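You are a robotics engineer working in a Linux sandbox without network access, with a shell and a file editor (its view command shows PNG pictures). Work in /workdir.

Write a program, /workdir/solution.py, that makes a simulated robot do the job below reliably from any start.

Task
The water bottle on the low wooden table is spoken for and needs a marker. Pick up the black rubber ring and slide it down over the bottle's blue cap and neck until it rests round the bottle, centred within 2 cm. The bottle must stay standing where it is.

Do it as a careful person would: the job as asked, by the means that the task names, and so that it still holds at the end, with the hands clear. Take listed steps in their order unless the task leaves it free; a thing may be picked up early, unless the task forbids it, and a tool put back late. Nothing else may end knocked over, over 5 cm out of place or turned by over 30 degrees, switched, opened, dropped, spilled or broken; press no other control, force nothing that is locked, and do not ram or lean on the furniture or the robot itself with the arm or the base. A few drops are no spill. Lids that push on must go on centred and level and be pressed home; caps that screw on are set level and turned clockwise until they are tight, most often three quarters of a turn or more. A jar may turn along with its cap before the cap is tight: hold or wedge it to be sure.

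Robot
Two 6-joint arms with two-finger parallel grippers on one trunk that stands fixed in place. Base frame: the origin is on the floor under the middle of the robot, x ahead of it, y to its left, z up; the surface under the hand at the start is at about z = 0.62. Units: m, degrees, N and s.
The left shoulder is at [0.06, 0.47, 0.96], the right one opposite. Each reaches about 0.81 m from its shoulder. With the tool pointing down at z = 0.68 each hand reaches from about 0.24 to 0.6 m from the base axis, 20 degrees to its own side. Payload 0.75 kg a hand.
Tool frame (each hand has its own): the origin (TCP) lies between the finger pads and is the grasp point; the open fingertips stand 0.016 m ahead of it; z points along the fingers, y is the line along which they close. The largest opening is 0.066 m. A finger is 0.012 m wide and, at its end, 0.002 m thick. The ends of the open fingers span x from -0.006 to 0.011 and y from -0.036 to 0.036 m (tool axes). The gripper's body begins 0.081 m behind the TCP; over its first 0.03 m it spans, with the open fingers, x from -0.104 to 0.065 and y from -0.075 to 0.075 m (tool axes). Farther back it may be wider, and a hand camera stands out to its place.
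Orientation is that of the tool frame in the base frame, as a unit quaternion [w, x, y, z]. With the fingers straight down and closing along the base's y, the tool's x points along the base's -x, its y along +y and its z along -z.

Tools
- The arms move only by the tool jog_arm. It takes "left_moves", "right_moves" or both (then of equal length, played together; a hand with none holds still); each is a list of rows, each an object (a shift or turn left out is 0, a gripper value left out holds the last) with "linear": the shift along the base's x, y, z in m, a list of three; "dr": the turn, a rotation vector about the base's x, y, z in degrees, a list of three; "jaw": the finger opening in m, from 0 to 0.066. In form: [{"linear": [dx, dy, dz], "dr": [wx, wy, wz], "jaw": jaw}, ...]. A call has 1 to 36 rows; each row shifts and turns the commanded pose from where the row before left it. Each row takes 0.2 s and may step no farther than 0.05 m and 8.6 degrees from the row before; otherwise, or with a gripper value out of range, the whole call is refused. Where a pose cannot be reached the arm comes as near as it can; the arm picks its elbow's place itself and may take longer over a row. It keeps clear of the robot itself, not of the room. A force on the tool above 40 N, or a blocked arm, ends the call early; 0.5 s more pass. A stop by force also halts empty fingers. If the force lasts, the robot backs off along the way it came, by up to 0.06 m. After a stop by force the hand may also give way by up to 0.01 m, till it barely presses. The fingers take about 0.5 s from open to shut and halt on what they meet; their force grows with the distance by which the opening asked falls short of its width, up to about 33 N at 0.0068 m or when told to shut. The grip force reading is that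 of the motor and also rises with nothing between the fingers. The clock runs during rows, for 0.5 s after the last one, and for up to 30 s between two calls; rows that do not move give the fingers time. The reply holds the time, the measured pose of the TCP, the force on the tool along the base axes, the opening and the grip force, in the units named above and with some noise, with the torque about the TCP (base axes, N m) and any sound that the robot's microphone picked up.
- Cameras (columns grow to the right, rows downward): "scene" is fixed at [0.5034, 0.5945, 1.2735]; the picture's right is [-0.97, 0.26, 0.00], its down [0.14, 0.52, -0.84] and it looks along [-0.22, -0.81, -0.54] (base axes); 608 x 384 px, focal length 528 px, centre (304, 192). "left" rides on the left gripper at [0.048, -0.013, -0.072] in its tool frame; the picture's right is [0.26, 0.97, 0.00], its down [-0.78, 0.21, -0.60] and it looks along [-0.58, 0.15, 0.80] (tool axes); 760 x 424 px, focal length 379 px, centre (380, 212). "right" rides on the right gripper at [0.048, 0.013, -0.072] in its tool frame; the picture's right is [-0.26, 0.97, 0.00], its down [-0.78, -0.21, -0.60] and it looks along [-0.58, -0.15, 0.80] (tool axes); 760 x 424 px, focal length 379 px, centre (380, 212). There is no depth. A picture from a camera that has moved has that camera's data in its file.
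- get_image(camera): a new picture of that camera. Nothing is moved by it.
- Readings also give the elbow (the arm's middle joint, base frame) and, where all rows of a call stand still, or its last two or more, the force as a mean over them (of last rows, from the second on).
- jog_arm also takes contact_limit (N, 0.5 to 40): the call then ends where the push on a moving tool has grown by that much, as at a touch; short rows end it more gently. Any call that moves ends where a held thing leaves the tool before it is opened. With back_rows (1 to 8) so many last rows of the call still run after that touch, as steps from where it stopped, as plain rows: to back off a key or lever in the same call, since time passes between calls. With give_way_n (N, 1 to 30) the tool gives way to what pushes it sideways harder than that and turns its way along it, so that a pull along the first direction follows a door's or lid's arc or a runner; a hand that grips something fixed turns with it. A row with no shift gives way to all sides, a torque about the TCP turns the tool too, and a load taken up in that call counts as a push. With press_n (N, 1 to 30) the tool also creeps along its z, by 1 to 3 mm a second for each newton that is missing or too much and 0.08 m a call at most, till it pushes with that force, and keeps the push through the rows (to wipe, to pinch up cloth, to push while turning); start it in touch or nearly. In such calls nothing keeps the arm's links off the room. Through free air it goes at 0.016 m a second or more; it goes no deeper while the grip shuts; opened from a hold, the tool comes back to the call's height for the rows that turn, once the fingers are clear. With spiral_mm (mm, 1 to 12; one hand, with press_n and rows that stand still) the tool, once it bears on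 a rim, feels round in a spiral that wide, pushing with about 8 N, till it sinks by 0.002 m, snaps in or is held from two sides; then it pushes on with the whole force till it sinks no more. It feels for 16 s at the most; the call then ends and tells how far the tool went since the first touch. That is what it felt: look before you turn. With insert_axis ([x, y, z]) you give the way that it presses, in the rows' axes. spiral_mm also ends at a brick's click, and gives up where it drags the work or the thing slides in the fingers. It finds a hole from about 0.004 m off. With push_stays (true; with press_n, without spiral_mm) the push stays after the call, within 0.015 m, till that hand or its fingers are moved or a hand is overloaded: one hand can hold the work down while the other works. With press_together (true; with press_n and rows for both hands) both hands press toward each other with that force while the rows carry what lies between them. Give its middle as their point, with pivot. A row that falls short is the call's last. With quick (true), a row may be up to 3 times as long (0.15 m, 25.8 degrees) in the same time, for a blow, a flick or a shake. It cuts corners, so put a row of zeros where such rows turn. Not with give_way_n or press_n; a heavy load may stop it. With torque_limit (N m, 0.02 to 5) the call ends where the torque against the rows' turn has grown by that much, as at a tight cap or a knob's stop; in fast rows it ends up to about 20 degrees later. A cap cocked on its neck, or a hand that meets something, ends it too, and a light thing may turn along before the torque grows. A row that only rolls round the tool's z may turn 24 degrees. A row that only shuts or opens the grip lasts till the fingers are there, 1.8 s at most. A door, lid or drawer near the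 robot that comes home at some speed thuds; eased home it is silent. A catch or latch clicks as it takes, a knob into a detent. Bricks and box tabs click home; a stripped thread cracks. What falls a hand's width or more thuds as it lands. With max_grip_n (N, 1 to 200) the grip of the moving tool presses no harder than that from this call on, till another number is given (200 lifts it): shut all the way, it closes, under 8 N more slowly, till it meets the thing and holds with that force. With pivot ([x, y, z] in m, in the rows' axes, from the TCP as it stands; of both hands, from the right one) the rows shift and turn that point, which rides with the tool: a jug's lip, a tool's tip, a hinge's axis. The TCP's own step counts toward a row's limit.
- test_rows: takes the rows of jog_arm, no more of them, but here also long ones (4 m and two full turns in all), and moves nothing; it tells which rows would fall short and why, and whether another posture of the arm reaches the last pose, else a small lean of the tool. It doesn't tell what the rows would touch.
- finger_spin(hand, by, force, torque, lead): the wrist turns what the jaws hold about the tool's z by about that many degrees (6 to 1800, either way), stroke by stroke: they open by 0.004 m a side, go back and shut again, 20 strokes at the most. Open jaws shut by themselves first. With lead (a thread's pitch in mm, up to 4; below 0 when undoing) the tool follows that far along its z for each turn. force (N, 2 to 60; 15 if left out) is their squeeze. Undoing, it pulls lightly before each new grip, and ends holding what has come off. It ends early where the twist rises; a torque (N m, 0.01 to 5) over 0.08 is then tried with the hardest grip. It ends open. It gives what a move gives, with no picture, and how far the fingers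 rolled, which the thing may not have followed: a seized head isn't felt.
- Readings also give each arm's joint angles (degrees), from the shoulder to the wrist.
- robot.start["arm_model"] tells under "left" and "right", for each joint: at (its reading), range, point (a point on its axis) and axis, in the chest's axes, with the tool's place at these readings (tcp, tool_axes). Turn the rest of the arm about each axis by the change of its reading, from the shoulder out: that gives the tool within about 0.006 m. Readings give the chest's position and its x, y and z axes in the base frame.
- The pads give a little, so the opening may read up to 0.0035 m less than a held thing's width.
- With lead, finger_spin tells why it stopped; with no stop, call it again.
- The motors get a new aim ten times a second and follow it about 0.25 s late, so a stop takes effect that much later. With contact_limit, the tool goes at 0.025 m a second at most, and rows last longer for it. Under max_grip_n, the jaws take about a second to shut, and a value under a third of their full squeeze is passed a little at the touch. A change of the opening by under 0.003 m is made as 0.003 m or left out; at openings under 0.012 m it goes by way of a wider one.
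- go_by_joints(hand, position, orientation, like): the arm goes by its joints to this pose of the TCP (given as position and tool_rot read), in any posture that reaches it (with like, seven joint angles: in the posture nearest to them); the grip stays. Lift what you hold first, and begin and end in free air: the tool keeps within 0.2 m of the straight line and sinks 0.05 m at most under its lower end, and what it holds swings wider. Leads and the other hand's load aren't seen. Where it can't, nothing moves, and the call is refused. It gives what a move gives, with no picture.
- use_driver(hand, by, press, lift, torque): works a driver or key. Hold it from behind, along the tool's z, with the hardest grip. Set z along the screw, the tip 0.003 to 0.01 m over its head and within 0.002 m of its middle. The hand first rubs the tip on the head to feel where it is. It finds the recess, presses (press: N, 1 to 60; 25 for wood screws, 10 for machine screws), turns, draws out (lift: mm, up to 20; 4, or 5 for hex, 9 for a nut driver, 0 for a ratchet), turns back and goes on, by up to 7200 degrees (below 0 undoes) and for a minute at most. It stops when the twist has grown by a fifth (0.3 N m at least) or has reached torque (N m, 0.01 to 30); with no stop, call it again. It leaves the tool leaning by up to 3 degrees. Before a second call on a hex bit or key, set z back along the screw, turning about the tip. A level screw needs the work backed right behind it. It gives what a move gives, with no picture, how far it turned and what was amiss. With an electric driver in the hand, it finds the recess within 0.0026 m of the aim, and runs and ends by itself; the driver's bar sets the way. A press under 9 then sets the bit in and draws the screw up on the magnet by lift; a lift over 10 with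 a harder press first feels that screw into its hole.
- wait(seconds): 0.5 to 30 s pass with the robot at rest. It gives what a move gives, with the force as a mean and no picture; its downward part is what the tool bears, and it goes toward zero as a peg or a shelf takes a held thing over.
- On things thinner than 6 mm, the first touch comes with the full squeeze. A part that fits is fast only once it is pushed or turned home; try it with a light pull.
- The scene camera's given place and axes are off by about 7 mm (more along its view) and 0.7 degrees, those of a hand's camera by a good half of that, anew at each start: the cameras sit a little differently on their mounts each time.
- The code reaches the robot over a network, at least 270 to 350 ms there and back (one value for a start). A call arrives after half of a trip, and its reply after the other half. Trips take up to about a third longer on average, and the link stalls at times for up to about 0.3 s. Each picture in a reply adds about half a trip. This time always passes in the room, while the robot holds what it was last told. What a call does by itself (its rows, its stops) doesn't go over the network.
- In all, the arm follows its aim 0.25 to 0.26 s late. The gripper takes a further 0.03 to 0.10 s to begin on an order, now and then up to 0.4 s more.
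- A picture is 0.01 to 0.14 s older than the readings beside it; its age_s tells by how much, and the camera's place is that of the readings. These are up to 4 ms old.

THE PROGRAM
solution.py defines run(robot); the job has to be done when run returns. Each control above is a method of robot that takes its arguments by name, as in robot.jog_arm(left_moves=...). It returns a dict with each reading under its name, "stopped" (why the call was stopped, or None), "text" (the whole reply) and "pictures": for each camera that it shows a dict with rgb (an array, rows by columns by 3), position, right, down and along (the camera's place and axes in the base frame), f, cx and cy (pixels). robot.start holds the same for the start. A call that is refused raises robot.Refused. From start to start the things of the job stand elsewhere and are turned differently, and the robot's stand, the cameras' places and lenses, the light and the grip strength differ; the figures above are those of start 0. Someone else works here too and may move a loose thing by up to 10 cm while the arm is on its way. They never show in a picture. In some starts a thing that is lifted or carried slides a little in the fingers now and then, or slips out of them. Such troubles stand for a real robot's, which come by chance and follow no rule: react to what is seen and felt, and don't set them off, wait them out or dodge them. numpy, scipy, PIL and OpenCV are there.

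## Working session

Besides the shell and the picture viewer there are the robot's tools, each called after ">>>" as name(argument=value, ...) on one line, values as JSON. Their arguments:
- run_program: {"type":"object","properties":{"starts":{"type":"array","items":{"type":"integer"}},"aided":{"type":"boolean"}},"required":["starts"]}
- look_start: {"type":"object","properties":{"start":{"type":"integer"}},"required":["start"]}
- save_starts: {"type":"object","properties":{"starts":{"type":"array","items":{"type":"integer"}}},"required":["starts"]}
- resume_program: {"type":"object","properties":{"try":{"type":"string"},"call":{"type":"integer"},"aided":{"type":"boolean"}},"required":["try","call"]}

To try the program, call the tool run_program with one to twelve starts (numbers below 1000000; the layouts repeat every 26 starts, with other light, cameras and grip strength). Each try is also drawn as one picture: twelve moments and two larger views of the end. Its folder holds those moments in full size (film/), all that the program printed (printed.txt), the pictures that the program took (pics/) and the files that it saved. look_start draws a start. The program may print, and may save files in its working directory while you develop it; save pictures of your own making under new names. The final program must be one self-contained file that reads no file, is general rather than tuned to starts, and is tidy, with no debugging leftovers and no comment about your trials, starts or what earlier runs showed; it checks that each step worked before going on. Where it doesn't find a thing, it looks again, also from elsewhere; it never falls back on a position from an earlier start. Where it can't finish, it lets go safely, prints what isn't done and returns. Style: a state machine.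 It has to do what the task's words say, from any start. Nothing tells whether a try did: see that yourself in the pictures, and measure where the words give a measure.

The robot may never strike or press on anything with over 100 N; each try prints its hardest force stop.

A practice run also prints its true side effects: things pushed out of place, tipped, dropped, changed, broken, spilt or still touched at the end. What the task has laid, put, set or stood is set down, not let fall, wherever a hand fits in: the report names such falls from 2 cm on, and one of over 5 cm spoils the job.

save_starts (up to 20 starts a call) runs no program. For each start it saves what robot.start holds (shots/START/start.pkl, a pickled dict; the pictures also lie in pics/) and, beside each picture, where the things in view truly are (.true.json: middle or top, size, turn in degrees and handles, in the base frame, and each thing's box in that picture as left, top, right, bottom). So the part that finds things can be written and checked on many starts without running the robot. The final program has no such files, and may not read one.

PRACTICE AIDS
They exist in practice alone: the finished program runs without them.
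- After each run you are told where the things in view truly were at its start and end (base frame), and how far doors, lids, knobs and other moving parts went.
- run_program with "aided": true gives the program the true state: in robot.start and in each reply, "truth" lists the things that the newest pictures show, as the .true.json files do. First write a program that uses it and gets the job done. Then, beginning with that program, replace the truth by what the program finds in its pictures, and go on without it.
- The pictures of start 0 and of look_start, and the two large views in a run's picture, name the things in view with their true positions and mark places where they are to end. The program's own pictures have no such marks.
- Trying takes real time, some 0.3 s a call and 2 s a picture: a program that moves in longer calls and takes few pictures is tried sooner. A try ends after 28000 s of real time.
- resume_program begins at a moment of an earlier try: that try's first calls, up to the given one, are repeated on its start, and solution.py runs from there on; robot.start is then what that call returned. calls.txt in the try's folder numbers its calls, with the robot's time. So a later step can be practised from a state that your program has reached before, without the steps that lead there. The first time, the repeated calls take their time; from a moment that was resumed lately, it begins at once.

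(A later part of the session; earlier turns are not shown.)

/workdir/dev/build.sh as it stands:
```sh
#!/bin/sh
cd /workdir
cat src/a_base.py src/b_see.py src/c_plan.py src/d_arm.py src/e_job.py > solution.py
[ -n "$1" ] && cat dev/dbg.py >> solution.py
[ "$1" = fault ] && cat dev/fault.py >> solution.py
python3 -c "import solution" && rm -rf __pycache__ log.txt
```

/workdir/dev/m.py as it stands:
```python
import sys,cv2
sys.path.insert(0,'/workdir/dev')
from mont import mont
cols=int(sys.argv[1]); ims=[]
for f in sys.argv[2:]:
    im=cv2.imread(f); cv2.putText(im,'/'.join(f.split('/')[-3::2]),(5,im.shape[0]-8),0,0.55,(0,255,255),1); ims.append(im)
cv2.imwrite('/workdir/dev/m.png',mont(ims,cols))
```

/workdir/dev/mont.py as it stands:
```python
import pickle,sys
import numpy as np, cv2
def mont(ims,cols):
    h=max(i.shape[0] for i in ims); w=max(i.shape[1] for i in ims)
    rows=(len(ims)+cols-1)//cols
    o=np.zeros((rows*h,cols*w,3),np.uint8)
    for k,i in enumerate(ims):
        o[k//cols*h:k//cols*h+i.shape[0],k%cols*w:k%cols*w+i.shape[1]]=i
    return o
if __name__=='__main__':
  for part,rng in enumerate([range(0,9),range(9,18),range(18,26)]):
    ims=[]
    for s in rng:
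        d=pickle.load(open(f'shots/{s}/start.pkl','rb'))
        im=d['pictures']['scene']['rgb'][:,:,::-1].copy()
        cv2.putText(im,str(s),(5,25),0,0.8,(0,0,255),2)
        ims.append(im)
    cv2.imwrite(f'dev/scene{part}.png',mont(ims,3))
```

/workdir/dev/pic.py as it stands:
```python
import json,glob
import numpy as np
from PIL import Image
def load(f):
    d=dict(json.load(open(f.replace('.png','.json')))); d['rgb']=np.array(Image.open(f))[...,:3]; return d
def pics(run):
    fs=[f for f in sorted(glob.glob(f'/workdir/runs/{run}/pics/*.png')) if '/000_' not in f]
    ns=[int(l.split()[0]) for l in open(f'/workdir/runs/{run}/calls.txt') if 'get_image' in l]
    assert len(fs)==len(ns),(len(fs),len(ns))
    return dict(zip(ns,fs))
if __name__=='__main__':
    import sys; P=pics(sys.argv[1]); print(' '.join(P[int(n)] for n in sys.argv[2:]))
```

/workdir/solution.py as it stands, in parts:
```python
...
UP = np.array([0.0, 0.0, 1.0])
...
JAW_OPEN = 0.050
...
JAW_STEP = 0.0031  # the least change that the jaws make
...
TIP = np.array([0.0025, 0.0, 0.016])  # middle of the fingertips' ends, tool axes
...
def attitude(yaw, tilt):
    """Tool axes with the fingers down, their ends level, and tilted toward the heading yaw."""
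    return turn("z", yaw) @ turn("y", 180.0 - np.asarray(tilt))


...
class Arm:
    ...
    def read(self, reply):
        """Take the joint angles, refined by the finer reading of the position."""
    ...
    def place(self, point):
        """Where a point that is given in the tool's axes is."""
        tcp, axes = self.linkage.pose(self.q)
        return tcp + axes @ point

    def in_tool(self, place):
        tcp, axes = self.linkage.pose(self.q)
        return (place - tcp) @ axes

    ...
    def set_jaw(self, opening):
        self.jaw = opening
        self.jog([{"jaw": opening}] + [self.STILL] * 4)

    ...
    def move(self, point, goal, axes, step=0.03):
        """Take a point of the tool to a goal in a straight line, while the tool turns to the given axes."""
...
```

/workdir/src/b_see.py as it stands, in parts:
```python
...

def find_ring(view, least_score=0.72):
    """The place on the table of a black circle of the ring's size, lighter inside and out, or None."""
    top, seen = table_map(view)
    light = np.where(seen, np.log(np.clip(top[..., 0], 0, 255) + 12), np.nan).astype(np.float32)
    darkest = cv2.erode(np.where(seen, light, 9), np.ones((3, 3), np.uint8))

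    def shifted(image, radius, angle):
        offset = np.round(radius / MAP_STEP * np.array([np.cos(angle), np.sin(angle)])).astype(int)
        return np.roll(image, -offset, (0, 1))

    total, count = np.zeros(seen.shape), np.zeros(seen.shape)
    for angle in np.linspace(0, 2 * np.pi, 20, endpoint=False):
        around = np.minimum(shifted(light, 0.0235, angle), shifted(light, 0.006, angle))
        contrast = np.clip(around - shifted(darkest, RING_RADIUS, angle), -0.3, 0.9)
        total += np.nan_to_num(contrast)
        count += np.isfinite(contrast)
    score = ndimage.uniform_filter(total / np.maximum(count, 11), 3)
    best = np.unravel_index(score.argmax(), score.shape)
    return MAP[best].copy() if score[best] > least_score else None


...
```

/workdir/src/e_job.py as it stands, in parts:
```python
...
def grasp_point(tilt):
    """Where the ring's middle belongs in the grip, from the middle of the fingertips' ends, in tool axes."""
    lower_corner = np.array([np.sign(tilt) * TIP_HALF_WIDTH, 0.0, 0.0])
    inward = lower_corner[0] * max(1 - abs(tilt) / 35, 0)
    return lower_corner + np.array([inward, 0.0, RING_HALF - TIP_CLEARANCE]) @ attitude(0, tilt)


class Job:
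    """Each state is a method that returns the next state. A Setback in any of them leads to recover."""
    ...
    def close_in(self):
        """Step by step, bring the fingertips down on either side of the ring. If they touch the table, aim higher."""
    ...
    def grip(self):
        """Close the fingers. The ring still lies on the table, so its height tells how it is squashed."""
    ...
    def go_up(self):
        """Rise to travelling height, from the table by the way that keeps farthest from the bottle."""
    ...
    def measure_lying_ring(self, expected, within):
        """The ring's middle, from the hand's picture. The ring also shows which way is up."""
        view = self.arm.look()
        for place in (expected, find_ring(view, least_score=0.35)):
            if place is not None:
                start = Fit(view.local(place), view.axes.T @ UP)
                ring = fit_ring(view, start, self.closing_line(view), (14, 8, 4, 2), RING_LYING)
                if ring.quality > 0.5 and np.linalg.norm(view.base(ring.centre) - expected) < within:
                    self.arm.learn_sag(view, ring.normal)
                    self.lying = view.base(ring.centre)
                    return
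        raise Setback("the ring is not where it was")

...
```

>>> resume_program(try="058_start2015", call=64, aided=true)

```text
start 2015: the program ran to its end; ended at 105 s after 8 calls; force stops 0; side effects: none; picture: runs/067_start2015/film.png
truly, at the start (base frame, m): rubber sealing ring middle [0.466, -0.159, 0.623], turned 102.0 degrees; water bottle middle [0.332, -0.001, 0.733], turned 84.0 degrees; copper washer middle [0.235, -0.236, 0.622], turned 45.0 degrees
truly, at the end (base frame, m): rubber sealing ring middle [0.333, -0.002, 0.849], turned 109.0 degrees; water bottle middle [0.332, -0.001, 0.733], turned 84.0 degrees; copper washer middle [0.235, -0.236, 0.622], turned 45.0 degrees
 op 29.4 sq 1.7 hand [ 1.24 -0.1  -1.53] ring [ 0.16 -0.13 -1.05] sh 0.167 q 0.44  ring[0.332, -0.002, 0.85] t0 bo
 op 32.8 sq 0.4 hand [ 1.24 -0.09 -1.53] ring [ 0.16 -0.26 -1.  ] sh 0.086 q 0.49  ring[0.332, -0.002, 0.85] t0 bo
 op 49.7 sq 0.0 hand [ 1.24 -0.1  -1.53] ring [ 0.1  -0.42 -0.91] sh -0.000 q 0.61  ring[0.333, -0.002, 0.849] t1 b
END  ring[0.333, -0.002, 0.849] t1 b
```

>>> resume_program(try="058_start2016", call=64, aided=true)

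```text
start 2016: the program ran to its end; ended at 106 s after 8 calls; force stops 0; side effects: none; picture: runs/068_start2016/film.png
truly, at the start (base frame, m): rubber sealing ring middle [0.307, -0.035, 0.623], turned -121.0 degrees; water bottle middle [0.496, 0.101, 0.733], turned 123.0 degrees
truly, at the end (base frame, m): rubber sealing ring middle [0.497, 0.101, 0.849], turned -80.0 degrees; water bottle middle [0.496, 0.101, 0.733], turned 124.0 degrees; copper washer middle [0.46, -0.131, 0.622], turned 90.0 degrees
 op 29.6 sq 0.7 hand [ 0.93  0.12 -2.63] ring [-0.76  0.02 -0.96] sh 0.164 q 0.72  ring[0.497, 0.101, 0.85] t0 bot
 op 32.8 sq 1.0 hand [ 0.93  0.12 -2.63] ring [-0.76  0.02 -0.95] sh 0.078 q 0.78  ring[0.497, 0.101, 0.85] t0 bot
 op 49.6 sq 0.0 hand [ 0.93  0.12 -2.63] ring [-0.61  0.76 -0.94] sh 0.004 q 0.85  ring[0.497, 0.101, 0.849] t8 bo
END  ring[0.497, 0.101, 0.849] t8 bo
```

>>> resume_program(try="058_start2018", call=116, aided=true)

```text
start 2018: the program ran to its end; ended at 245 s after 8 calls; force stops 0; side effects: none; picture: runs/069_start2018/film.png
truly, at the start (base frame, m): rubber sealing ring middle [0.408, -0.172, 0.623], turned 77.0 degrees; water bottle middle [0.457, 0.088, 0.733], turned -121.0 degrees
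truly, at the end (base frame, m): rubber sealing ring middle [0.457, 0.087, 0.849], turned 163.0 degrees; water bottle middle [0.457, 0.088, 0.733], turned -121.0 degrees; copper washer middle [0.46, -0.238, 0.622], turned 90.0 degrees
 op 29.6 sq 1.6 hand [-0.34 -0.66  0.69] ring [-0.08 -0.47  0.13] sh 0.176 q 0.68  ring[0.457, 0.088, 0.85] t1 bot
 op 32.9 sq 0.1 hand [ 2.32 -0.47 -2.93] ring [ 1.59 -0.15 -1.86] sh 0.133 q 0.38  ring[0.457, 0.088, 0.85] t2 bot
 op 49.8 sq 0.1 hand [ 2.31 -0.04 -3.04] ring [ 1.67 -0.45 -2.24] sh 0.065 q 0.44  ring[0.457, 0.087, 0.849] t1 bo
END  ring[0.457, 0.087, 0.849] t1 bo
```

>>> resume_program(try="058_start2020", call=67, aided=true)

```text
start 2020: the program ran to its end; ended at 105 s after 8 calls; force stops 0; side effects: none; picture: runs/070_start2020/film.png
truly, at the start (base frame, m): rubber sealing ring middle [0.384, 0.006, 0.623], turned -58.0 degrees; water bottle middle [0.557, 0.182, 0.733], turned 25.0 degrees; copper washer middle [0.46, -0.211, 0.622], turned 90.0 degrees
truly, at the end (base frame, m): rubber sealing ring middle [0.558, 0.183, 0.848], turned -36.0 degrees; water bottle middle [0.557, 0.182, 0.733], turned 25.0 degrees
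 op 29.7 sq 0.6 hand [ 0.2   0.25 -0.23] ring [0.39 0.04 0.12] sh 0.163 q 0.78  ring[0.557, 0.183, 0.85] t0 bot
 op 33.0 sq 0.0 hand [ 0.46  0.24 -0.52] ring [0.34 0.25 0.03] sh 0.079 q 0.82  ring[0.557, 0.183, 0.85] t0 bot
 op 50.2 sq 0.1 hand [ 1.11  0.03 -1.89] ring [ 0.53  1.22 -0.89] sh 0.008 q 0.84  ring[0.558, 0.183, 0.848] t7 bo
END  ring[0.558, 0.183, 0.848] t7 bo
```

>>> resume_program(try="058_start2021", call=78, aided=true)

```text
start 2021: the program ran to its end; ended at 131 s after 8 calls; force stops 0; side effects: none; picture: runs/071_start2021/film.png
truly, at the start (base frame, m): rubber sealing ring middle [0.439, -0.006, 0.623], turned 52.0 degrees; water bottle middle [0.343, 0.124, 0.733], turned -100.0 degrees
truly, at the end (base frame, m): rubber sealing ring middle [0.345, 0.123, 0.848], turned 86.0 degrees; water bottle middle [0.343, 0.124, 0.733], turned -100.0 degrees
 op 30.1 sq 1.0 hand [ 0.93 -0.12 -2.14] ring [-0.97 -0.3  -0.6 ] sh 0.149 q 0.53  ring[0.344, 0.125, 0.85] t0 bot
 op 32.9 sq 0.1 hand [ 0.84 -0.07 -2.14] ring [-0.83 -0.98 -0.73] sh 0.056 q 0.59  ring[0.344, 0.124, 0.849] t0 bo
 op 49.7 sq 0.1 hand [ 0.79  0.06 -2.14] ring [ 0.2  -2.44 -1.78] sh -0.005 q 0.67  ring[0.345, 0.123, 0.848] t13 b
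END  ring[0.345, 0.123, 0.848] t13 b
```

>>> resume_program(try="058_start2022", call=160, aided=true)

```text
start 2022: the program ran to its end; ended at 263 s after 8 calls; force stops 0; side effects: none; picture: runs/072_start2022/film.png
truly, at the start (base frame, m): rubber sealing ring middle [0.288, 0.015, 0.623], turned -98.0 degrees; water bottle middle [0.499, 0.095, 0.733], turned 108.0 degrees; copper washer middle [0.374, -0.25, 0.622], turned 90.0 degrees
truly, at the end (base frame, m): rubber sealing ring middle [0.501, 0.095, 0.847], turned -92.0 degrees; water bottle middle [0.499, 0.095, 0.733], turned 108.0 degrees; copper washer middle [0.374, -0.25, 0.622], turned 90.0 degrees
 op 29.8 sq 1.4 hand [ 0.76  0.06 -1.81] ring [-0.71  0.12 -0.92] sh 0.161 q 0.74  ring[0.5, 0.095, 0.85] t179 bot
 op 33.0 sq 0.1 hand [ 0.76  0.22 -1.81] ring [-0.59  0.27 -0.95] sh 0.081 q 0.81  ring[0.5, 0.095, 0.849] t179 bo
 op 50.0 sq 0.0 hand [ 0.69  0.11 -1.81] ring [ 0.19 -0.18 -1.83] sh 0.020 q 0.28  ring[0.501, 0.095, 0.847] t162 
END  ring[0.501, 0.095, 0.847] t162
```

>>> resume_program(try="058_start2023", call=44, aided=true)

```text
start 2023: the program ran to its end; ended at 93 s after 8 calls; force stops 0; side effects: none; picture: runs/073_start2023/film.png
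truly, at the start (base frame, m): rubber sealing ring middle [0.388, -0.031, 0.623], turned -102.0 degrees; water bottle middle [0.448, -0.099, 0.733], turned -148.0 degrees
truly, at the end (base frame, m): rubber sealing ring middle [0.46, -0.101, 0.841], turned 44.0 degrees; water bottle middle [0.448, -0.099, 0.733], turned -148.0 degrees; copper washer middle [0.556, 0.146, 0.622], turned -135.0 degrees
 op 29.5 sq 1.2 hand [-0.6   0.25  0.88] ring [-0.38  0.1   0.67] sh 0.160 q 0.68  ring[0.449, -0.099, 0.85] t1 bo
 op 32.8 sq 0.6 hand [-0.67  0.34  0.78] ring [-0.28  0.04  0.43] sh 0.072 q 0.69  ring[0.449, -0.099, 0.85] t1 bo
 op 49.8 sq 0.0 hand [-1.06  0.37  0.68] ring [-1.86  2.94  0.24] sh 0.099 q 0.21  ring[0.46, -0.101, 0.841] t62 b
END  ring[0.46, -0.101, 0.841] t62 b
```

>>> resume_program(try="058_start2026", call=89, aided=true)

```text
start 2026: the program ran to its end; ended at 163 s after 8 calls; force stops 0; side effects: none; picture: runs/074_start2026/film.png
truly, at the start (base frame, m): rubber sealing ring middle [0.36, -0.075, 0.623], turned -37.0 degrees; water bottle middle [0.411, 0.364, 0.733], turned -16.0 degrees; copper washer middle [0.46, -0.104, 0.622], turned 90.0 degrees
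truly, at the end (base frame, m): rubber sealing ring middle [0.412, 0.364, 0.849], turned 62.0 degrees; water bottle middle [0.411, 0.364, 0.733], turned -16.0 degrees
 op 30.0 sq 0.9 hand [ 0.03 -0.04  0.19] ring [ 0.19 -0.09  0.19] sh 0.162 q 0.61  ring[0.411, 0.364, 0.85] t2 bot
 op 33.1 sq 0.1 hand [ 0.03 -0.04  0.19] ring [ 0.4  -0.11  0.04] sh 0.085 q 0.66  ring[0.411, 0.364, 0.85] t1 bot
 op 49.9 sq 0.1 hand [ 0.03 -0.04  0.19] ring [ 0.19 -0.09  0.2 ] sh 0.012 q 0.82  ring[0.412, 0.364, 0.849] t2 bo
END  ring[0.412, 0.364, 0.849] t2 bo
```

>>> resume_program(try="058_start2027", call=200, aided=true)

```text
start 2027: the program ran to its end; ended at 333 s after 8 calls; force stops 0; side effects: left bottle is still touched; picture: runs/075_start2027/film.png
truly, at the start (base frame, m): rubber sealing ring middle [0.569, -0.138, 0.623], turned 132.0 degrees; water bottle middle [0.301, 0.151, 0.733], turned 45.0 degrees; copper washer middle [0.46, -0.242, 0.622], turned 90.0 degrees
truly, at the end (base frame, m): rubber sealing ring middle [0.245, 0.137, 0.633], turned 175.0 degrees; water bottle middle [0.306, 0.155, 0.735], turned 45.0 degrees
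 op 29.6 sq 0.9 hand [ 0.02 -0.56  0.12] ring [ 0.64 -0.42  0.51] sh 0.162 q 0.56  ring[0.3, 0.151, 0.85] t1 bot[0
 op 32.7 sq 0.1 hand [ 0.02 -0.55  0.21] ring [ 0.74 -0.43  0.41] sh 0.074 q 0.59  ring[0.3, 0.151, 0.85] t1 bot[0
 op 49.6 sq 0.2 hand [-0.07 -0.61  0.61] ring [2.3  4.78 0.57] sh 0.392 q 0.25  ring[0.302, 0.152, 0.843] t59 b
END  ring[0.297, 0.152, 0.839] t75 b
```

```bash
cd /workdir && echo "pass" > dev/v4.txt && python3 dev/rel.py dev/v4.txt $(cat dev/states.txt) && tail -4 solution.py; grep -A8 "RELEASE" runs/058_start2022/log.txt | cut -c1-150 | head -12;  grep -A8 "RELEASE" runs/058_start2023/log.txt | cut -c1-150; tail -12 runs/073_start2023/calls.txt | cut -c1-200
```

```text
    pass
    

    a.set_jaw(JAW_OPEN); a.look(); _print('END',_tr()[:32])
   RELEASE miss [0.16 0.21 0.61] lift_offs 1 q [-39.82  55.96  46.89  -3.11  67.08   1.9 ]
== release #55 t=87.7  ring[0.5, 0.096, 0.851] t2 bot[0.499, 0.095] t0
   jaw (0.029599999999999998,) 0.0298 0.8  ring[0.5, 0.095, 0.85] t0 bot[0.499, 0.095] t0
   jaw (0.0329,) 0.0329 0.0  ring[0.5, 0.095, 0.849] t1 bot[0.499, 0.095] t0
   jaw (0.036,) 0.0359 0.0  ring[0.54, 0.228, 0.623] t180 bot[0.499, 0.095] t0
   jaw (0.039099999999999996,) 0.0389 0.1  ring[0.54, 0.228, 0.623] t180 bot[0.499, 0.095] t0
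   jaw (0.05,) 0.0499 0.0  ring[0.54, 0.228, 0.623] t180 bot[0.499, 0.095] t0
== verify #60 t=98.0  ring[0.54, 0.228, 0.623] t180 bot[0.499, 0.095] t0
   mv #61 l n5 to [496.93  89.73 869.91] err [-1.57 -1.23 -2.39] dq [-0.13  0.4  -0.31 -0.18  0.37 -0.15] load [-0.15 -0.83 -1.03  0.78  0.15 -0.22] F
--
   RELEASE miss [ 0.05 -0.05 -0.25] lift_offs 4 q [-39.79  56.32  46.32  -3.3   67.62   1.  ]
== release #160 t=251.4  ring[0.499, 0.095, 0.85] t179 bot[0.499, 0.095] t0
   RELEASE miss [0.39 0.01 0.99] lift_offs 0 q [33.15 52.88 56.45 28.39 72.19 86.4 ]
== release #44 t=80.9  ring[0.449, -0.099, 0.85] t2 bot[0.448, -0.099] t0
   jaw (0.029599999999999998,) 0.0295 1.3  ring[0.449, -0.099, 0.85] t1 bot[0.448, -0.099] t0
   jaw (0.0327,) 0.0328 0.8  ring[0.449, -0.099, 0.849] t1 bot[0.448, -0.099] t0
   jaw (0.0359,) 0.0357 0.1  ring[0.45, -0.1, 0.848] t12 bot[0.448, -0.099] t0
   jaw (0.039,) 0.0387 0.0  ring[0.45, -0.1, 0.849] t10 bot[0.448, -0.099] t0
   jaw (0.05,) 0.0498 0.1  ring[0.45, -0.1, 0.849] t10 bot[0.448, -0.099] t0
== verify #49 t=93.0  ring[0.45, -0.1, 0.849] t10 bot[0.448, -0.099] t0
   mv #50 r n4 to [447.28 -97.92 868.19] err [-2.23  1.46 -3.44] dq [ 0.06  0.49 -0.02  0.6   0.2  -0.21] load [-0.34 -0.56 -0.48  1.1   0.16 -1.05] F
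41 78.4 s jog_arm
42 79.6 s jog_arm
43 80.9 s jog_arm
44 81.2 s get_image
45 83.8 s jog_arm
46 84.2 s get_image
47 86.8 s jog_arm
48 87.1 s get_image
49 89.9 s jog_arm
50 90.2 s get_image
51 92.4 s jog_arm
52 92.8 s get_image
```

>>> resume_program(try="058_start2023", call=44, aided=true)

```text
start 2023: the program ran to its end; ended at 85 s after 2 calls; force stops 0; side effects: none; picture: runs/076_start2023/film.png
truly, at the start (base frame, m): rubber sealing ring middle [0.388, -0.031, 0.623], turned -102.0 degrees; water bottle middle [0.448, -0.099, 0.733], turned -148.0 degrees
truly, at the end (base frame, m): rubber sealing ring middle [0.452, -0.098, 0.848], turned 28.0 degrees; water bottle middle [0.448, -0.099, 0.733], turned -148.0 degrees
END  ring[0.452, -0.098, 0.848] t24
```

>>> resume_program(try="058_start2027", call=200, aided=true)

```text
start 2027: the program ran to its end; ended at 326 s after 2 calls; force stops 0; side effects: none; picture: runs/077_start2027/film.png
truly, at the start (base frame, m): rubber sealing ring middle [0.569, -0.138, 0.623], turned 132.0 degrees; water bottle middle [0.301, 0.151, 0.733], turned 45.0 degrees; copper washer middle [0.46, -0.242, 0.622], turned 90.0 degrees
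truly, at the end (base frame, m): rubber sealing ring middle [0.3, 0.153, 0.848], turned 93.0 degrees; water bottle middle [0.301, 0.151, 0.733], turned 45.0 degrees
END  ring[0.3, 0.153, 0.848] t14 bot
```

>>> resume_program(try="058_start2026", call=89, aided=true)

```text
start 2026: the program ran to its end; ended at 155 s after 2 calls; force stops 0; side effects: none; picture: runs/078_start2026/film.png
truly, at the start (base frame, m): rubber sealing ring middle [0.36, -0.075, 0.623], turned -37.0 degrees; water bottle middle [0.411, 0.364, 0.733], turned -16.0 degrees; copper washer middle [0.46, -0.104, 0.622], turned 90.0 degrees
truly, at the end (base frame, m): rubber sealing ring middle [0.413, 0.364, 0.849], turned 63.0 degrees; water bottle middle [0.411, 0.364, 0.733], turned -16.0 degrees
END  ring[0.413, 0.364, 0.849] t9 bo
```

>>> resume_program(try="058_start2022", call=55, aided=true)

```text
start 2022: the program ran to its end; ended at 91 s after 2 calls; force stops 0; side effects: none; picture: runs/079_start2022/film.png
truly, at the start (base frame, m): rubber sealing ring middle [0.288, 0.015, 0.623], turned -98.0 degrees; water bottle middle [0.499, 0.095, 0.733], turned 108.0 degrees; copper washer middle [0.374, -0.25, 0.622], turned 90.0 degrees
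truly, at the end (base frame, m): rubber sealing ring middle [0.501, 0.097, 0.848], turned -16.0 degrees; water bottle middle [0.499, 0.095, 0.733], turned 108.0 degrees; copper washer middle [0.374, -0.25, 0.622], turned 90.0 degrees
END  ring[0.501, 0.097, 0.848] t14 b
```

>>> resume_program(try="058_start2021", call=78, aided=true)

```text
start 2021: the program ran to its end; ended at 122 s after 2 calls; force stops 0; side effects: none; picture: runs/080_start2021/film.png
truly, at the start (base frame, m): rubber sealing ring middle [0.439, -0.006, 0.623], turned 52.0 degrees; water bottle middle [0.343, 0.124, 0.733], turned -100.0 degrees
truly, at the end (base frame, m): rubber sealing ring middle [0.344, 0.125, 0.848], turned 82.0 degrees; water bottle middle [0.343, 0.124, 0.733], turned -100.0 degrees; napkin middle [0.349, 1.0, 0.622], its own corners [[0.479, 0.939, 0.621], [0.477, 0.945, 0.622], [0.471, 0.941, 0.623], [0.469, 0.937, 0.624]], 26% lying open
END  ring[0.344, 0.125, 0.848] t9 bo
```

>>> resume_program(try="058_start2020", call=67, aided=true)

```text
start 2020: the program ran to its end; ended at 98 s after 2 calls; force stops 0; side effects: none; picture: runs/081_start2020/film.png
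truly, at the start (base frame, m): rubber sealing ring middle [0.384, 0.006, 0.623], turned -58.0 degrees; water bottle middle [0.557, 0.182, 0.733], turned 25.0 degrees; copper washer middle [0.46, -0.211, 0.622], turned 90.0 degrees
truly, at the end (base frame, m): rubber sealing ring middle [0.557, 0.185, 0.847], turned -32.0 degrees; water bottle middle [0.557, 0.182, 0.733], turned 25.0 degrees
END  ring[0.557, 0.185, 0.847] t21 b
```

>>> resume_program(try="058_start2022", call=160, aided=true)

```text
start 2022: the program ran to its end; ended at 255 s after 2 calls; force stops 0; side effects: none; picture: runs/082_start2022/film.png
truly, at the start (base frame, m): rubber sealing ring middle [0.288, 0.015, 0.623], turned -98.0 degrees; water bottle middle [0.499, 0.095, 0.733], turned 108.0 degrees; copper washer middle [0.374, -0.25, 0.622], turned 90.0 degrees
truly, at the end (base frame, m): rubber sealing ring middle [0.501, 0.095, 0.847], turned -92.0 degrees; water bottle middle [0.499, 0.095, 0.733], turned 108.0 degrees; copper washer middle [0.374, -0.25, 0.622], turned 90.0 degrees
END  ring[0.501, 0.095, 0.847] t162
```

>>> resume_program(try="058_start2018", call=116, aided=true)

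```text
start 2018: the program ran to its end; ended at 237 s after 2 calls; force stops 0; side effects: none; picture: runs/083_start2018/film.png
truly, at the start (base frame, m): rubber sealing ring middle [0.408, -0.172, 0.623], turned 77.0 degrees; water bottle middle [0.457, 0.088, 0.733], turned -121.0 degrees
truly, at the end (base frame, m): rubber sealing ring middle [0.455, 0.087, 0.848], turned 161.0 degrees; water bottle middle [0.457, 0.088, 0.733], turned -121.0 degrees; copper washer middle [0.46, -0.238, 0.622], turned 90.0 degrees
END  ring[0.455, 0.087, 0.848] t12 b
```

>>> resume_program(try="058_start2016", call=64, aided=true)

```text
start 2016: the program ran to its end; ended at 98 s after 2 calls; force stops 0; side effects: none; picture: runs/084_start2016/film.png
truly, at the start (base frame, m): rubber sealing ring middle [0.307, -0.035, 0.623], turned -121.0 degrees; water bottle middle [0.496, 0.101, 0.733], turned 123.0 degrees
truly, at the end (base frame, m): rubber sealing ring middle [0.5, 0.102, 0.846], turned -79.0 degrees; water bottle middle [0.496, 0.101, 0.733], turned 124.0 degrees; copper washer middle [0.46, -0.131, 0.622], turned 90.0 degrees
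END  ring[0.5, 0.102, 0.846] t31 bot
```

>>> resume_program(try="058_start2015", call=64, aided=true)

```text
start 2015: the program ran to its end; ended at 98 s after 2 calls; force stops 0; side effects: none; picture: runs/085_start2015/film.png
truly, at the start (base frame, m): rubber sealing ring middle [0.466, -0.159, 0.623], turned 102.0 degrees; water bottle middle [0.332, -0.001, 0.733], turned 84.0 degrees; copper washer middle [0.235, -0.236, 0.622], turned 45.0 degrees
truly, at the end (base frame, m): rubber sealing ring middle [0.332, -0.001, 0.849], turned 109.0 degrees; water bottle middle [0.332, -0.001, 0.733], turned 84.0 degrees; copper washer middle [0.235, -0.236, 0.622], turned 45.0 degrees
END  ring[0.332, -0.001, 0.849] t1 b
```

>>> resume_program(try="058_start2014", call=81, aided=true)

```text
start 2014: the program ran to its end; ended at 116 s after 2 calls; force stops 0; side effects: left bottle is still touched; picture: runs/086_start2014/film.png
truly, at the start (base frame, m): rubber sealing ring middle [0.4, 0.089, 0.623], turned 18.0 degrees; water bottle middle [0.324, 0.18, 0.733], turned 28.0 degrees; copper washer middle [0.462, -0.2, 0.622], turned 90.0 degrees
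truly, at the end (base frame, m): rubber sealing ring middle [0.32, 0.127, 0.623], turned 61.0 degrees; water bottle middle [0.321, 0.175, 0.735], turned 28.0 degrees
END  ring[0.32, 0.127, 0.623] t180 b
```

>>> resume_program(try="058_start2017", call=107, aided=true)

```text
start 2017: the program ran to its end; ended at 191 s after 2 calls; force stops 0; side effects: none; picture: runs/087_start2017/film.png
truly, at the start (base frame, m): rubber sealing ring middle [0.495, -0.051, 0.623], turned 39.0 degrees; water bottle middle [0.393, 0.293, 0.733], turned -33.0 degrees
truly, at the end (base frame, m): rubber sealing ring middle [0.39, 0.293, 0.847], turned 46.0 degrees; water bottle middle [0.393, 0.293, 0.733], turned -33.0 degrees
END  ring[0.39, 0.293, 0.847] t21 bo
```

>>> resume_program(try="058_start2019", call=152, aided=true)

```text
start 2019: the program ran to its end; ended at 242 s after 2 calls; force stops 0; side effects: none; picture: runs/088_start2019/film.png
truly, at the start (base frame, m): rubber sealing ring middle [0.402, -0.145, 0.623], turned 146.0 degrees; water bottle middle [0.505, 0.045, 0.733], turned 62.0 degrees; copper washer middle [0.504, -0.25, 0.622], turned 90.0 degrees
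truly, at the end (base frame, m): rubber sealing ring middle [0.503, 0.048, 0.847], turned -141.0 degrees; water bottle middle [0.505, 0.045, 0.733], turned 62.0 degrees; copper washer middle [0.504, -0.25, 0.622], turned 90.0 degrees
END  ring[0.503, 0.048, 0.847] t27 b
```

```bash
cd /workdir && ls runs/086_start2014/ runs/086_start2014/pics runs/075_start2027/pics runs/073_start2023/pics | head -60; cat dev/crop.py
```

```text
runs/073_start2023/pics:
056_right.json
056_right.png
058_right.json
058_right.png
061_right.json
061_right.png
063_right.json
063_right.png
066_right.json
066_right.png

runs/075_start2027/pics:
236_left.json
236_left.png
238_left.json
238_left.png
240_left.json
240_left.png
243_left.json
243_left.png
245_left.json
245_left.png

runs/086_start2014/:
calls.txt
film
film.png
log.txt
pics
printed.txt
solution.py

runs/086_start2014/pics:
100_left.json
100_left.png
102_left.json
102_left.png
import sys,cv2,numpy as np
sys.path.insert(0,'/workdir/dev')
from pic import pics
from mont import mont
run=sys.argv[1]; cx,cy=map(int,sys.argv[2].split(',')); P=pics(run); ims=[]
for n in sys.argv[3:]:
    im=cv2.imread(P[int(n)])[max(cy-110,0):cy+90,cx-100:cx+100]
    im=np.clip(255*(im/255.)**0.6,0,255).astype(np.uint8)
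    im=cv2.resize(im,None,fx=2.5,fy=2.5,interpolation=cv2.INTER_CUBIC); cv2.putText(im,n,(5,20),0,0.7,(0,0,255),2); ims.append(im)
cv2.imwrite('/workdir/dev/m.png',mont(ims,3))
```

View /workdir/runs/086_start2014/film.png

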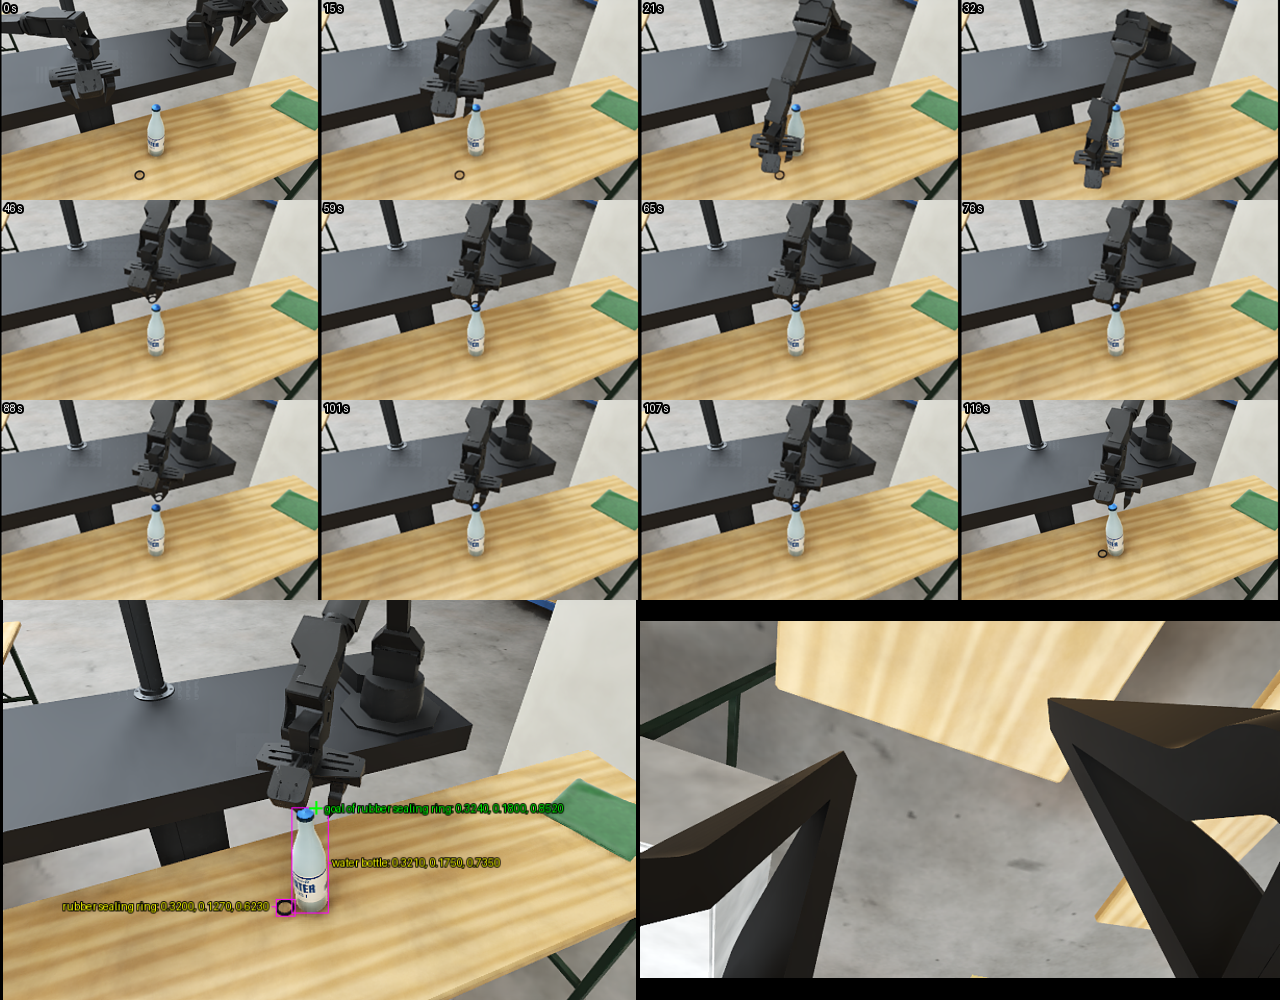

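```bash
cd /workdir && grep jaw runs/075_start2027/log.txt runs/086_start2014/log.txt runs/073_start2023/log.txt | cut -c1-170; grep -B7 -A7 "RELEASE" runs/058_start2027/log.txt | cut -c1-230 | tail -16; grep -B7 -A7 "RELEASE" runs/058_start2014/log.txt | cut -c1-230; grep -h "plan" runs/058_start2014/printed.txt runs/058_start2027/printed.txt; python3 dev/m.py 2 runs/086_start2014/pics/100_left.png runs/086_start2014/pics/102_left.png runs/075_start2027/pics/240_left.png runs/075_start2027/pics/243_left.png
```

```text
runs/075_start2027/log.txt:   jaw (0.0296,) 0.0296 0.9  ring[0.3, 0.151, 0.85] t1 bot[0.302, 0.152] t1
runs/075_start2027/log.txt:   jaw (0.0327,) 0.0327 0.1  ring[0.3, 0.151, 0.85] t1 bot[0.303, 0.152] t1
runs/075_start2027/log.txt:   jaw (0.05,) 0.0496 0.2  ring[0.303, 0.154, 0.846] t53 bot[0.306, 0.155] t3
runs/075_start2027/log.txt:   jaw (0.05,) 0.0496 0.1  ring[0.301, 0.151, 0.842] t65 bot[0.306, 0.155] t3
runs/086_start2014/log.txt:   jaw (0.05,) 0.0499 0.1  ring[0.319, 0.127, 0.625] t170 bot[0.321, 0.175] t3
runs/073_start2023/log.txt:   jaw (0.0296,) 0.0295 1.2  ring[0.449, -0.099, 0.85] t1 bot[0.448, -0.099] t0
runs/073_start2023/log.txt:   jaw (0.0327,) 0.0328 0.6  ring[0.449, -0.099, 0.849] t1 bot[0.448, -0.099] t0
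runs/073_start2023/log.txt:   jaw (0.05,) 0.0498 0.0  ring[0.458, -0.101, 0.842] t57 bot[0.448, -0.099] t0
runs/073_start2023/log.txt:   jaw (0.05,) 0.0498 0.0  ring[0.46, -0.101, 0.841] t62 bot[0.448, -0.099] t0
   mv #196 l n1 to [306.21 147.34 860.91] err [ 0.68 -1.57  2.33] dq [-0.07 -0.19 -0.23  0.02 -0.01 -0.1 ] load [-0.34  0.18 -0.51  0.76 -0.26 -0.71] F [10.8, -13.8, -3.7] e2.45 sq 2.6 op 25.6
   mv #197 l n1 to [304.28 151.19 857.95] err [-0.53  1.11 -0.95] dq [ 0.03  0.01  0.21  0.01 -0.02  0.  ] load [-0.37  0.17 -0.72  0.75 -0.24 -0.71] F [2.2, -3.6, -2.6] e2.42 sq 2.0 op 25.6
   mv #198 l n1 to [303.79 151.9  854.18] err [ 0.21 -0.16  0.98] dq [ 0.02 -0.14  0.01 -0.03 -0.02 -0.1 ] load [-0.39  0.32 -0.71  0.78 -0.22 -0.61] F [-1.4, 0.8, 6.3] e2.42 sq 2.0 op 25.6
== seat_ring #198 t=320.4  ring[0.302, 0.15, 0.856] t1 bot[0.301, 0.151] t0
   mv #199 l n1 to [302.72 153.51 847.34] err [-0.09  0.33 -1.1 ] dq [-0.    0.16  0.    0.04  0.01  0.  ] load [-0.39  0.16 -0.71  0.74 -0.23 -0.61] F [-6.6, 8.9, 1.6] e2.42 sq 3.1 op 25.6
   cap #200 [ -0.52 -16.87 101.15] base [300.03 154.12 846.07] n [ 0. -0.] sh 0.292 sl 16.7 q 0.09  ring[0.301, 0.151, 0.85] t1 bot[0.301, 0.151] t0
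   ring #200 [ -1.77 -13.21  97.94] base [300.29 152.2  850.7 ] n [ 2.47 -3.79] sh 0.296 sl -4.3 q 0.49  ring[0.301, 0.151, 0.85] t1 bot[0.301, 0.151] t0
   RELEASE miss [ 0.03  0.28 -0.08] lift_offs 0 q [-52.14  32.55  88.75  -0.87  63.97  -0.3 ]
== release #200 t=321.6  ring[0.301, 0.151, 0.85] t1 bot[0.301, 0.151] t0
   jaw (0.029599999999999998,) 0.0298 1.4  ring[0.301, 0.151, 0.85] t0 bot[0.301, 0.151] t0
   jaw (0.0329,) 0.0329 0.5  ring[0.301, 0.151, 0.85] t0 bot[0.301, 0.151] t0
   jaw (0.036,) 0.0359 0.3  ring[0.3, 0.153, 0.848] t10 bot[0.301, 0.151] t0
   jaw (0.039099999999999996,) 0.039 0.1  ring[0.3, 0.153, 0.848] t14 bot[0.301, 0.151] t0
   jaw (0.05,) 0.05 0.0  ring[0.3, 0.153, 0.848] t14 bot[0.301, 0.151] t0
== verify #205 t=332.8  ring[0.3, 0.153, 0.848] t14 bot[0.301, 0.151] t0
   mv #77 l n1 to [327.49 176.46 852.71] err [ 0.5  -0.02  0.21] dq [ 0.01  0.   -0.05  0.1  -0.   -0.1 ] load [-0.21  0.1  -0.89  0.39  0.19 -0.36] F [0.7, 0.5, -3.7] e2.22 sq 2.4 op 25.0
   mv #78 l n1 to [326.5  175.56 852.71] err [-0.57 -0.98  0.24] dq [-0.16 -0.   -0.05  0.    0.   -0.2 ] load [-0.05  0.1  -0.89  0.39  0.19 -0.16] F [0.6, 0.4, -2.3] e2.22 sq 2.1 op 25.0
   mv #79 l n1 to [327.   176.15 852.9 ] err [ 0.24 -0.12  0.44] dq [ 0.01 -0.04 -0.04  0.    0.02  0.  ] load [-0.06  0.14 -0.9   0.39  0.17 -0.16] F [-1.0, -0.1, -1.3] e2.22 sq 2.4 op 25.0
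== seat_ring #79 t=111.5  ring[0.326, 0.178, 0.857] t1 bot[0.324, 0.18] t0
   mv #80 l n1 to [325.99 178.15 845.87] err [ 0.2   0.65 -0.65] dq [ 0.14  0.07  0.04 -0.13 -0.01  0.2 ] load [-0.2   0.07 -0.94  0.51  0.18 -0.36] F [-9.5, 10.3, 1.2] e2.22 sq 2.3 op 25.0
   cap #81 [ -3.63 -16.35 103.21] base [323.17 175.19 842.67] n [-0. -0.] sh 0.401 sl 23.0 q 0.12  ring[0.325, 0.18, 0.85] t0 bot[0.324, 0.18] t0
   ring #81 [ -3.04 -13.3   99.32] base [323.69 175.37 847.62] n [-0.33 -1.11] sh 0.297 sl 0.4 q 0.61  ring[0.325, 0.18, 0.85] t0 bot[0.324, 0.18] t0
   RELEASE miss [0.45 0.07 0.38] lift_offs 4 q [-49.21  29.99  93.11   3.6   58.69  -5.5 ]
== release #81 t=112.9  ring[0.325, 0.18, 0.85] t0 bot[0.324, 0.18] t0
   jaw (0.029599999999999998,) 0.0296 1.0  ring[0.325, 0.181, 0.85] t0 bot[0.324, 0.18] t0
   jaw (0.0327,) 0.0328 0.3  ring[0.325, 0.181, 0.849] t1 bot[0.324, 0.18] t0
   jaw (0.0359,) 0.0355 0.0  ring[0.326, 0.182, 0.848] t14 bot[0.324, 0.18] t0
   jaw (0.039,) 0.0386 0.0  ring[0.326, 0.182, 0.848] t14 bot[0.324, 0.18] t0
   jaw (0.05,) 0.0495 0.0  ring[0.326, 0.182, 0.848] t14 bot[0.324, 0.18] t0
== verify #86 t=123.1  ring[0.326, 0.182, 0.848] t14 bot[0.324, 0.18] t0
   plan left c0.0 yaw -34 tilt 0.0 spot None
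   plan right c6.5 yaw 17 tilt 25.0 spot None
Setback: the plan does not suit the place where the ring truly lies.
   plan right c5.4 yaw 35 tilt 25.0 spot None
   plan right c6.6 yaw 3 tilt 25.0 spot None
Setback: the plan does not suit the place where the ring truly lies.
   plan right c6.6 yaw 6 tilt 25.0 spot None
   plan right c6.6 yaw 32 tilt 7.5 spot [ 0.32 -0.01  0.62]
   plan left c0.0 yaw -46 tilt -2.5 spot None
```

View /workdir/dev/m.png

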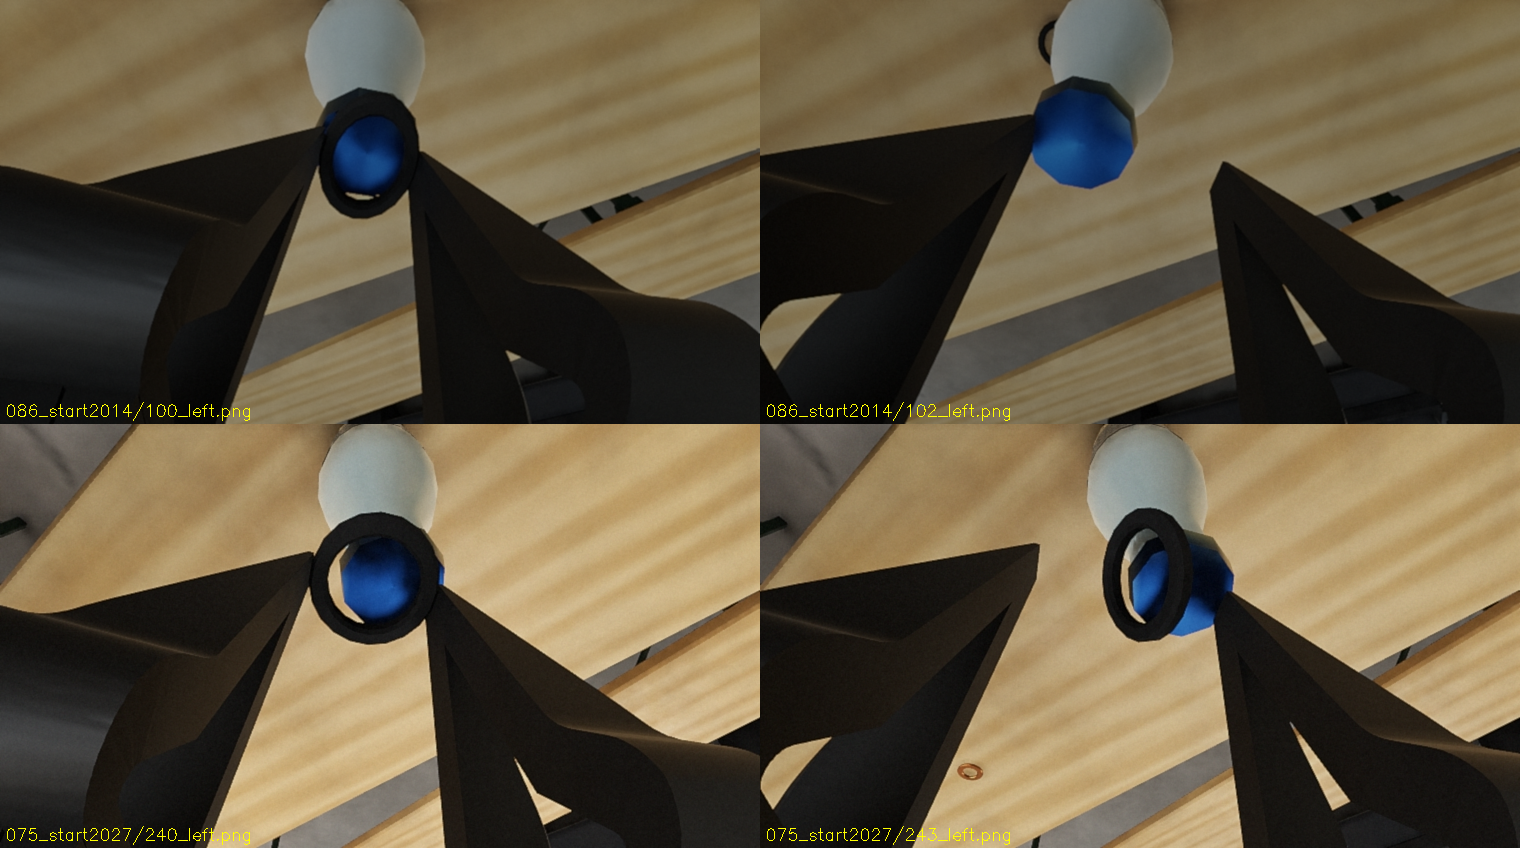

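```bash
cd /workdir && python3 - <<'E'
s=open('src/b_see.py').read()
s=s.replace("def find_ring(view, least_score=0.72):","def find_ring(view, least_score=1.05):").replace("-0.3, 0.9)","-0.3, 1.2)")
open('src/b_see.py','w').write(s)
s=open('src/e_job.py').read()
s=s.replace("least_score=0.35","least_score=0.4")
open('src/e_job.py','w').write(s)
E
cat > dev/kick.py <<'E'

PATTERNS = [(29.6,32.7,35.8,38.9),(29.6,32.7,38.9),(29.6,38.9),(38.9,),(29.6,32.7,37.0),(50,),(30.5,33.6,36.7),(29.6,32.7,50)]
def _trials(s):
    a = s.arm; out = open('kick.txt', 'w')
    for rep in range(8):
        for k, p in enumerate(PATTERNS):
            before = s.held; z0 = a.place(TIP); sq = []
            for mm in p:
                a.set_jaw(max(mm / 1000, max(a.jaw, a.opening) + JAW_STEP)); sq.append((round(a.opening * 1000, 1), a.squeeze))
            if a.jaw < JAW_OPEN: a.set_jaw(JAW_OPEN)
            s.held = None
            old = s.lying
            s.measure_lying_ring(a.place(s.held_at), 0.06)
            d = (a.in_tool(s.lying) - s.held_at) @ attitude(0, s.plan.pick.tilt).T * 1000
            h = (a.place(TIP) - z0) @ attitude(s.plan.pick.yaw, 0) * 1000
            _print(k, *np.round(d, 2), *np.round(h, 2), '#', sq, file=out, flush=True)
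            if abs(d[0]) > 1.5 or np.linalg.norm((s.lying - a.place(a.tips + grasp_point(s.plan.pick.tilt)))[:2]) > 0.003:
                a.move(TIP, a.place(TIP) + 0.02 * UP, a.axes, step=0.01); s.measure_lying_ring(s.lying, 0.02); s.close_in()
            s.grip()
    a.set_jaw(JAW_OPEN); s.held = None; s.go_up()
Job.lift = _trials
Job.recover = lambda s: None
E
sh dev/build.sh dev && cat dev/kick.py >> solution.py && python3 -c "import solution" && rm -rf log.txt __pycache__
```

```text
(no output)
```

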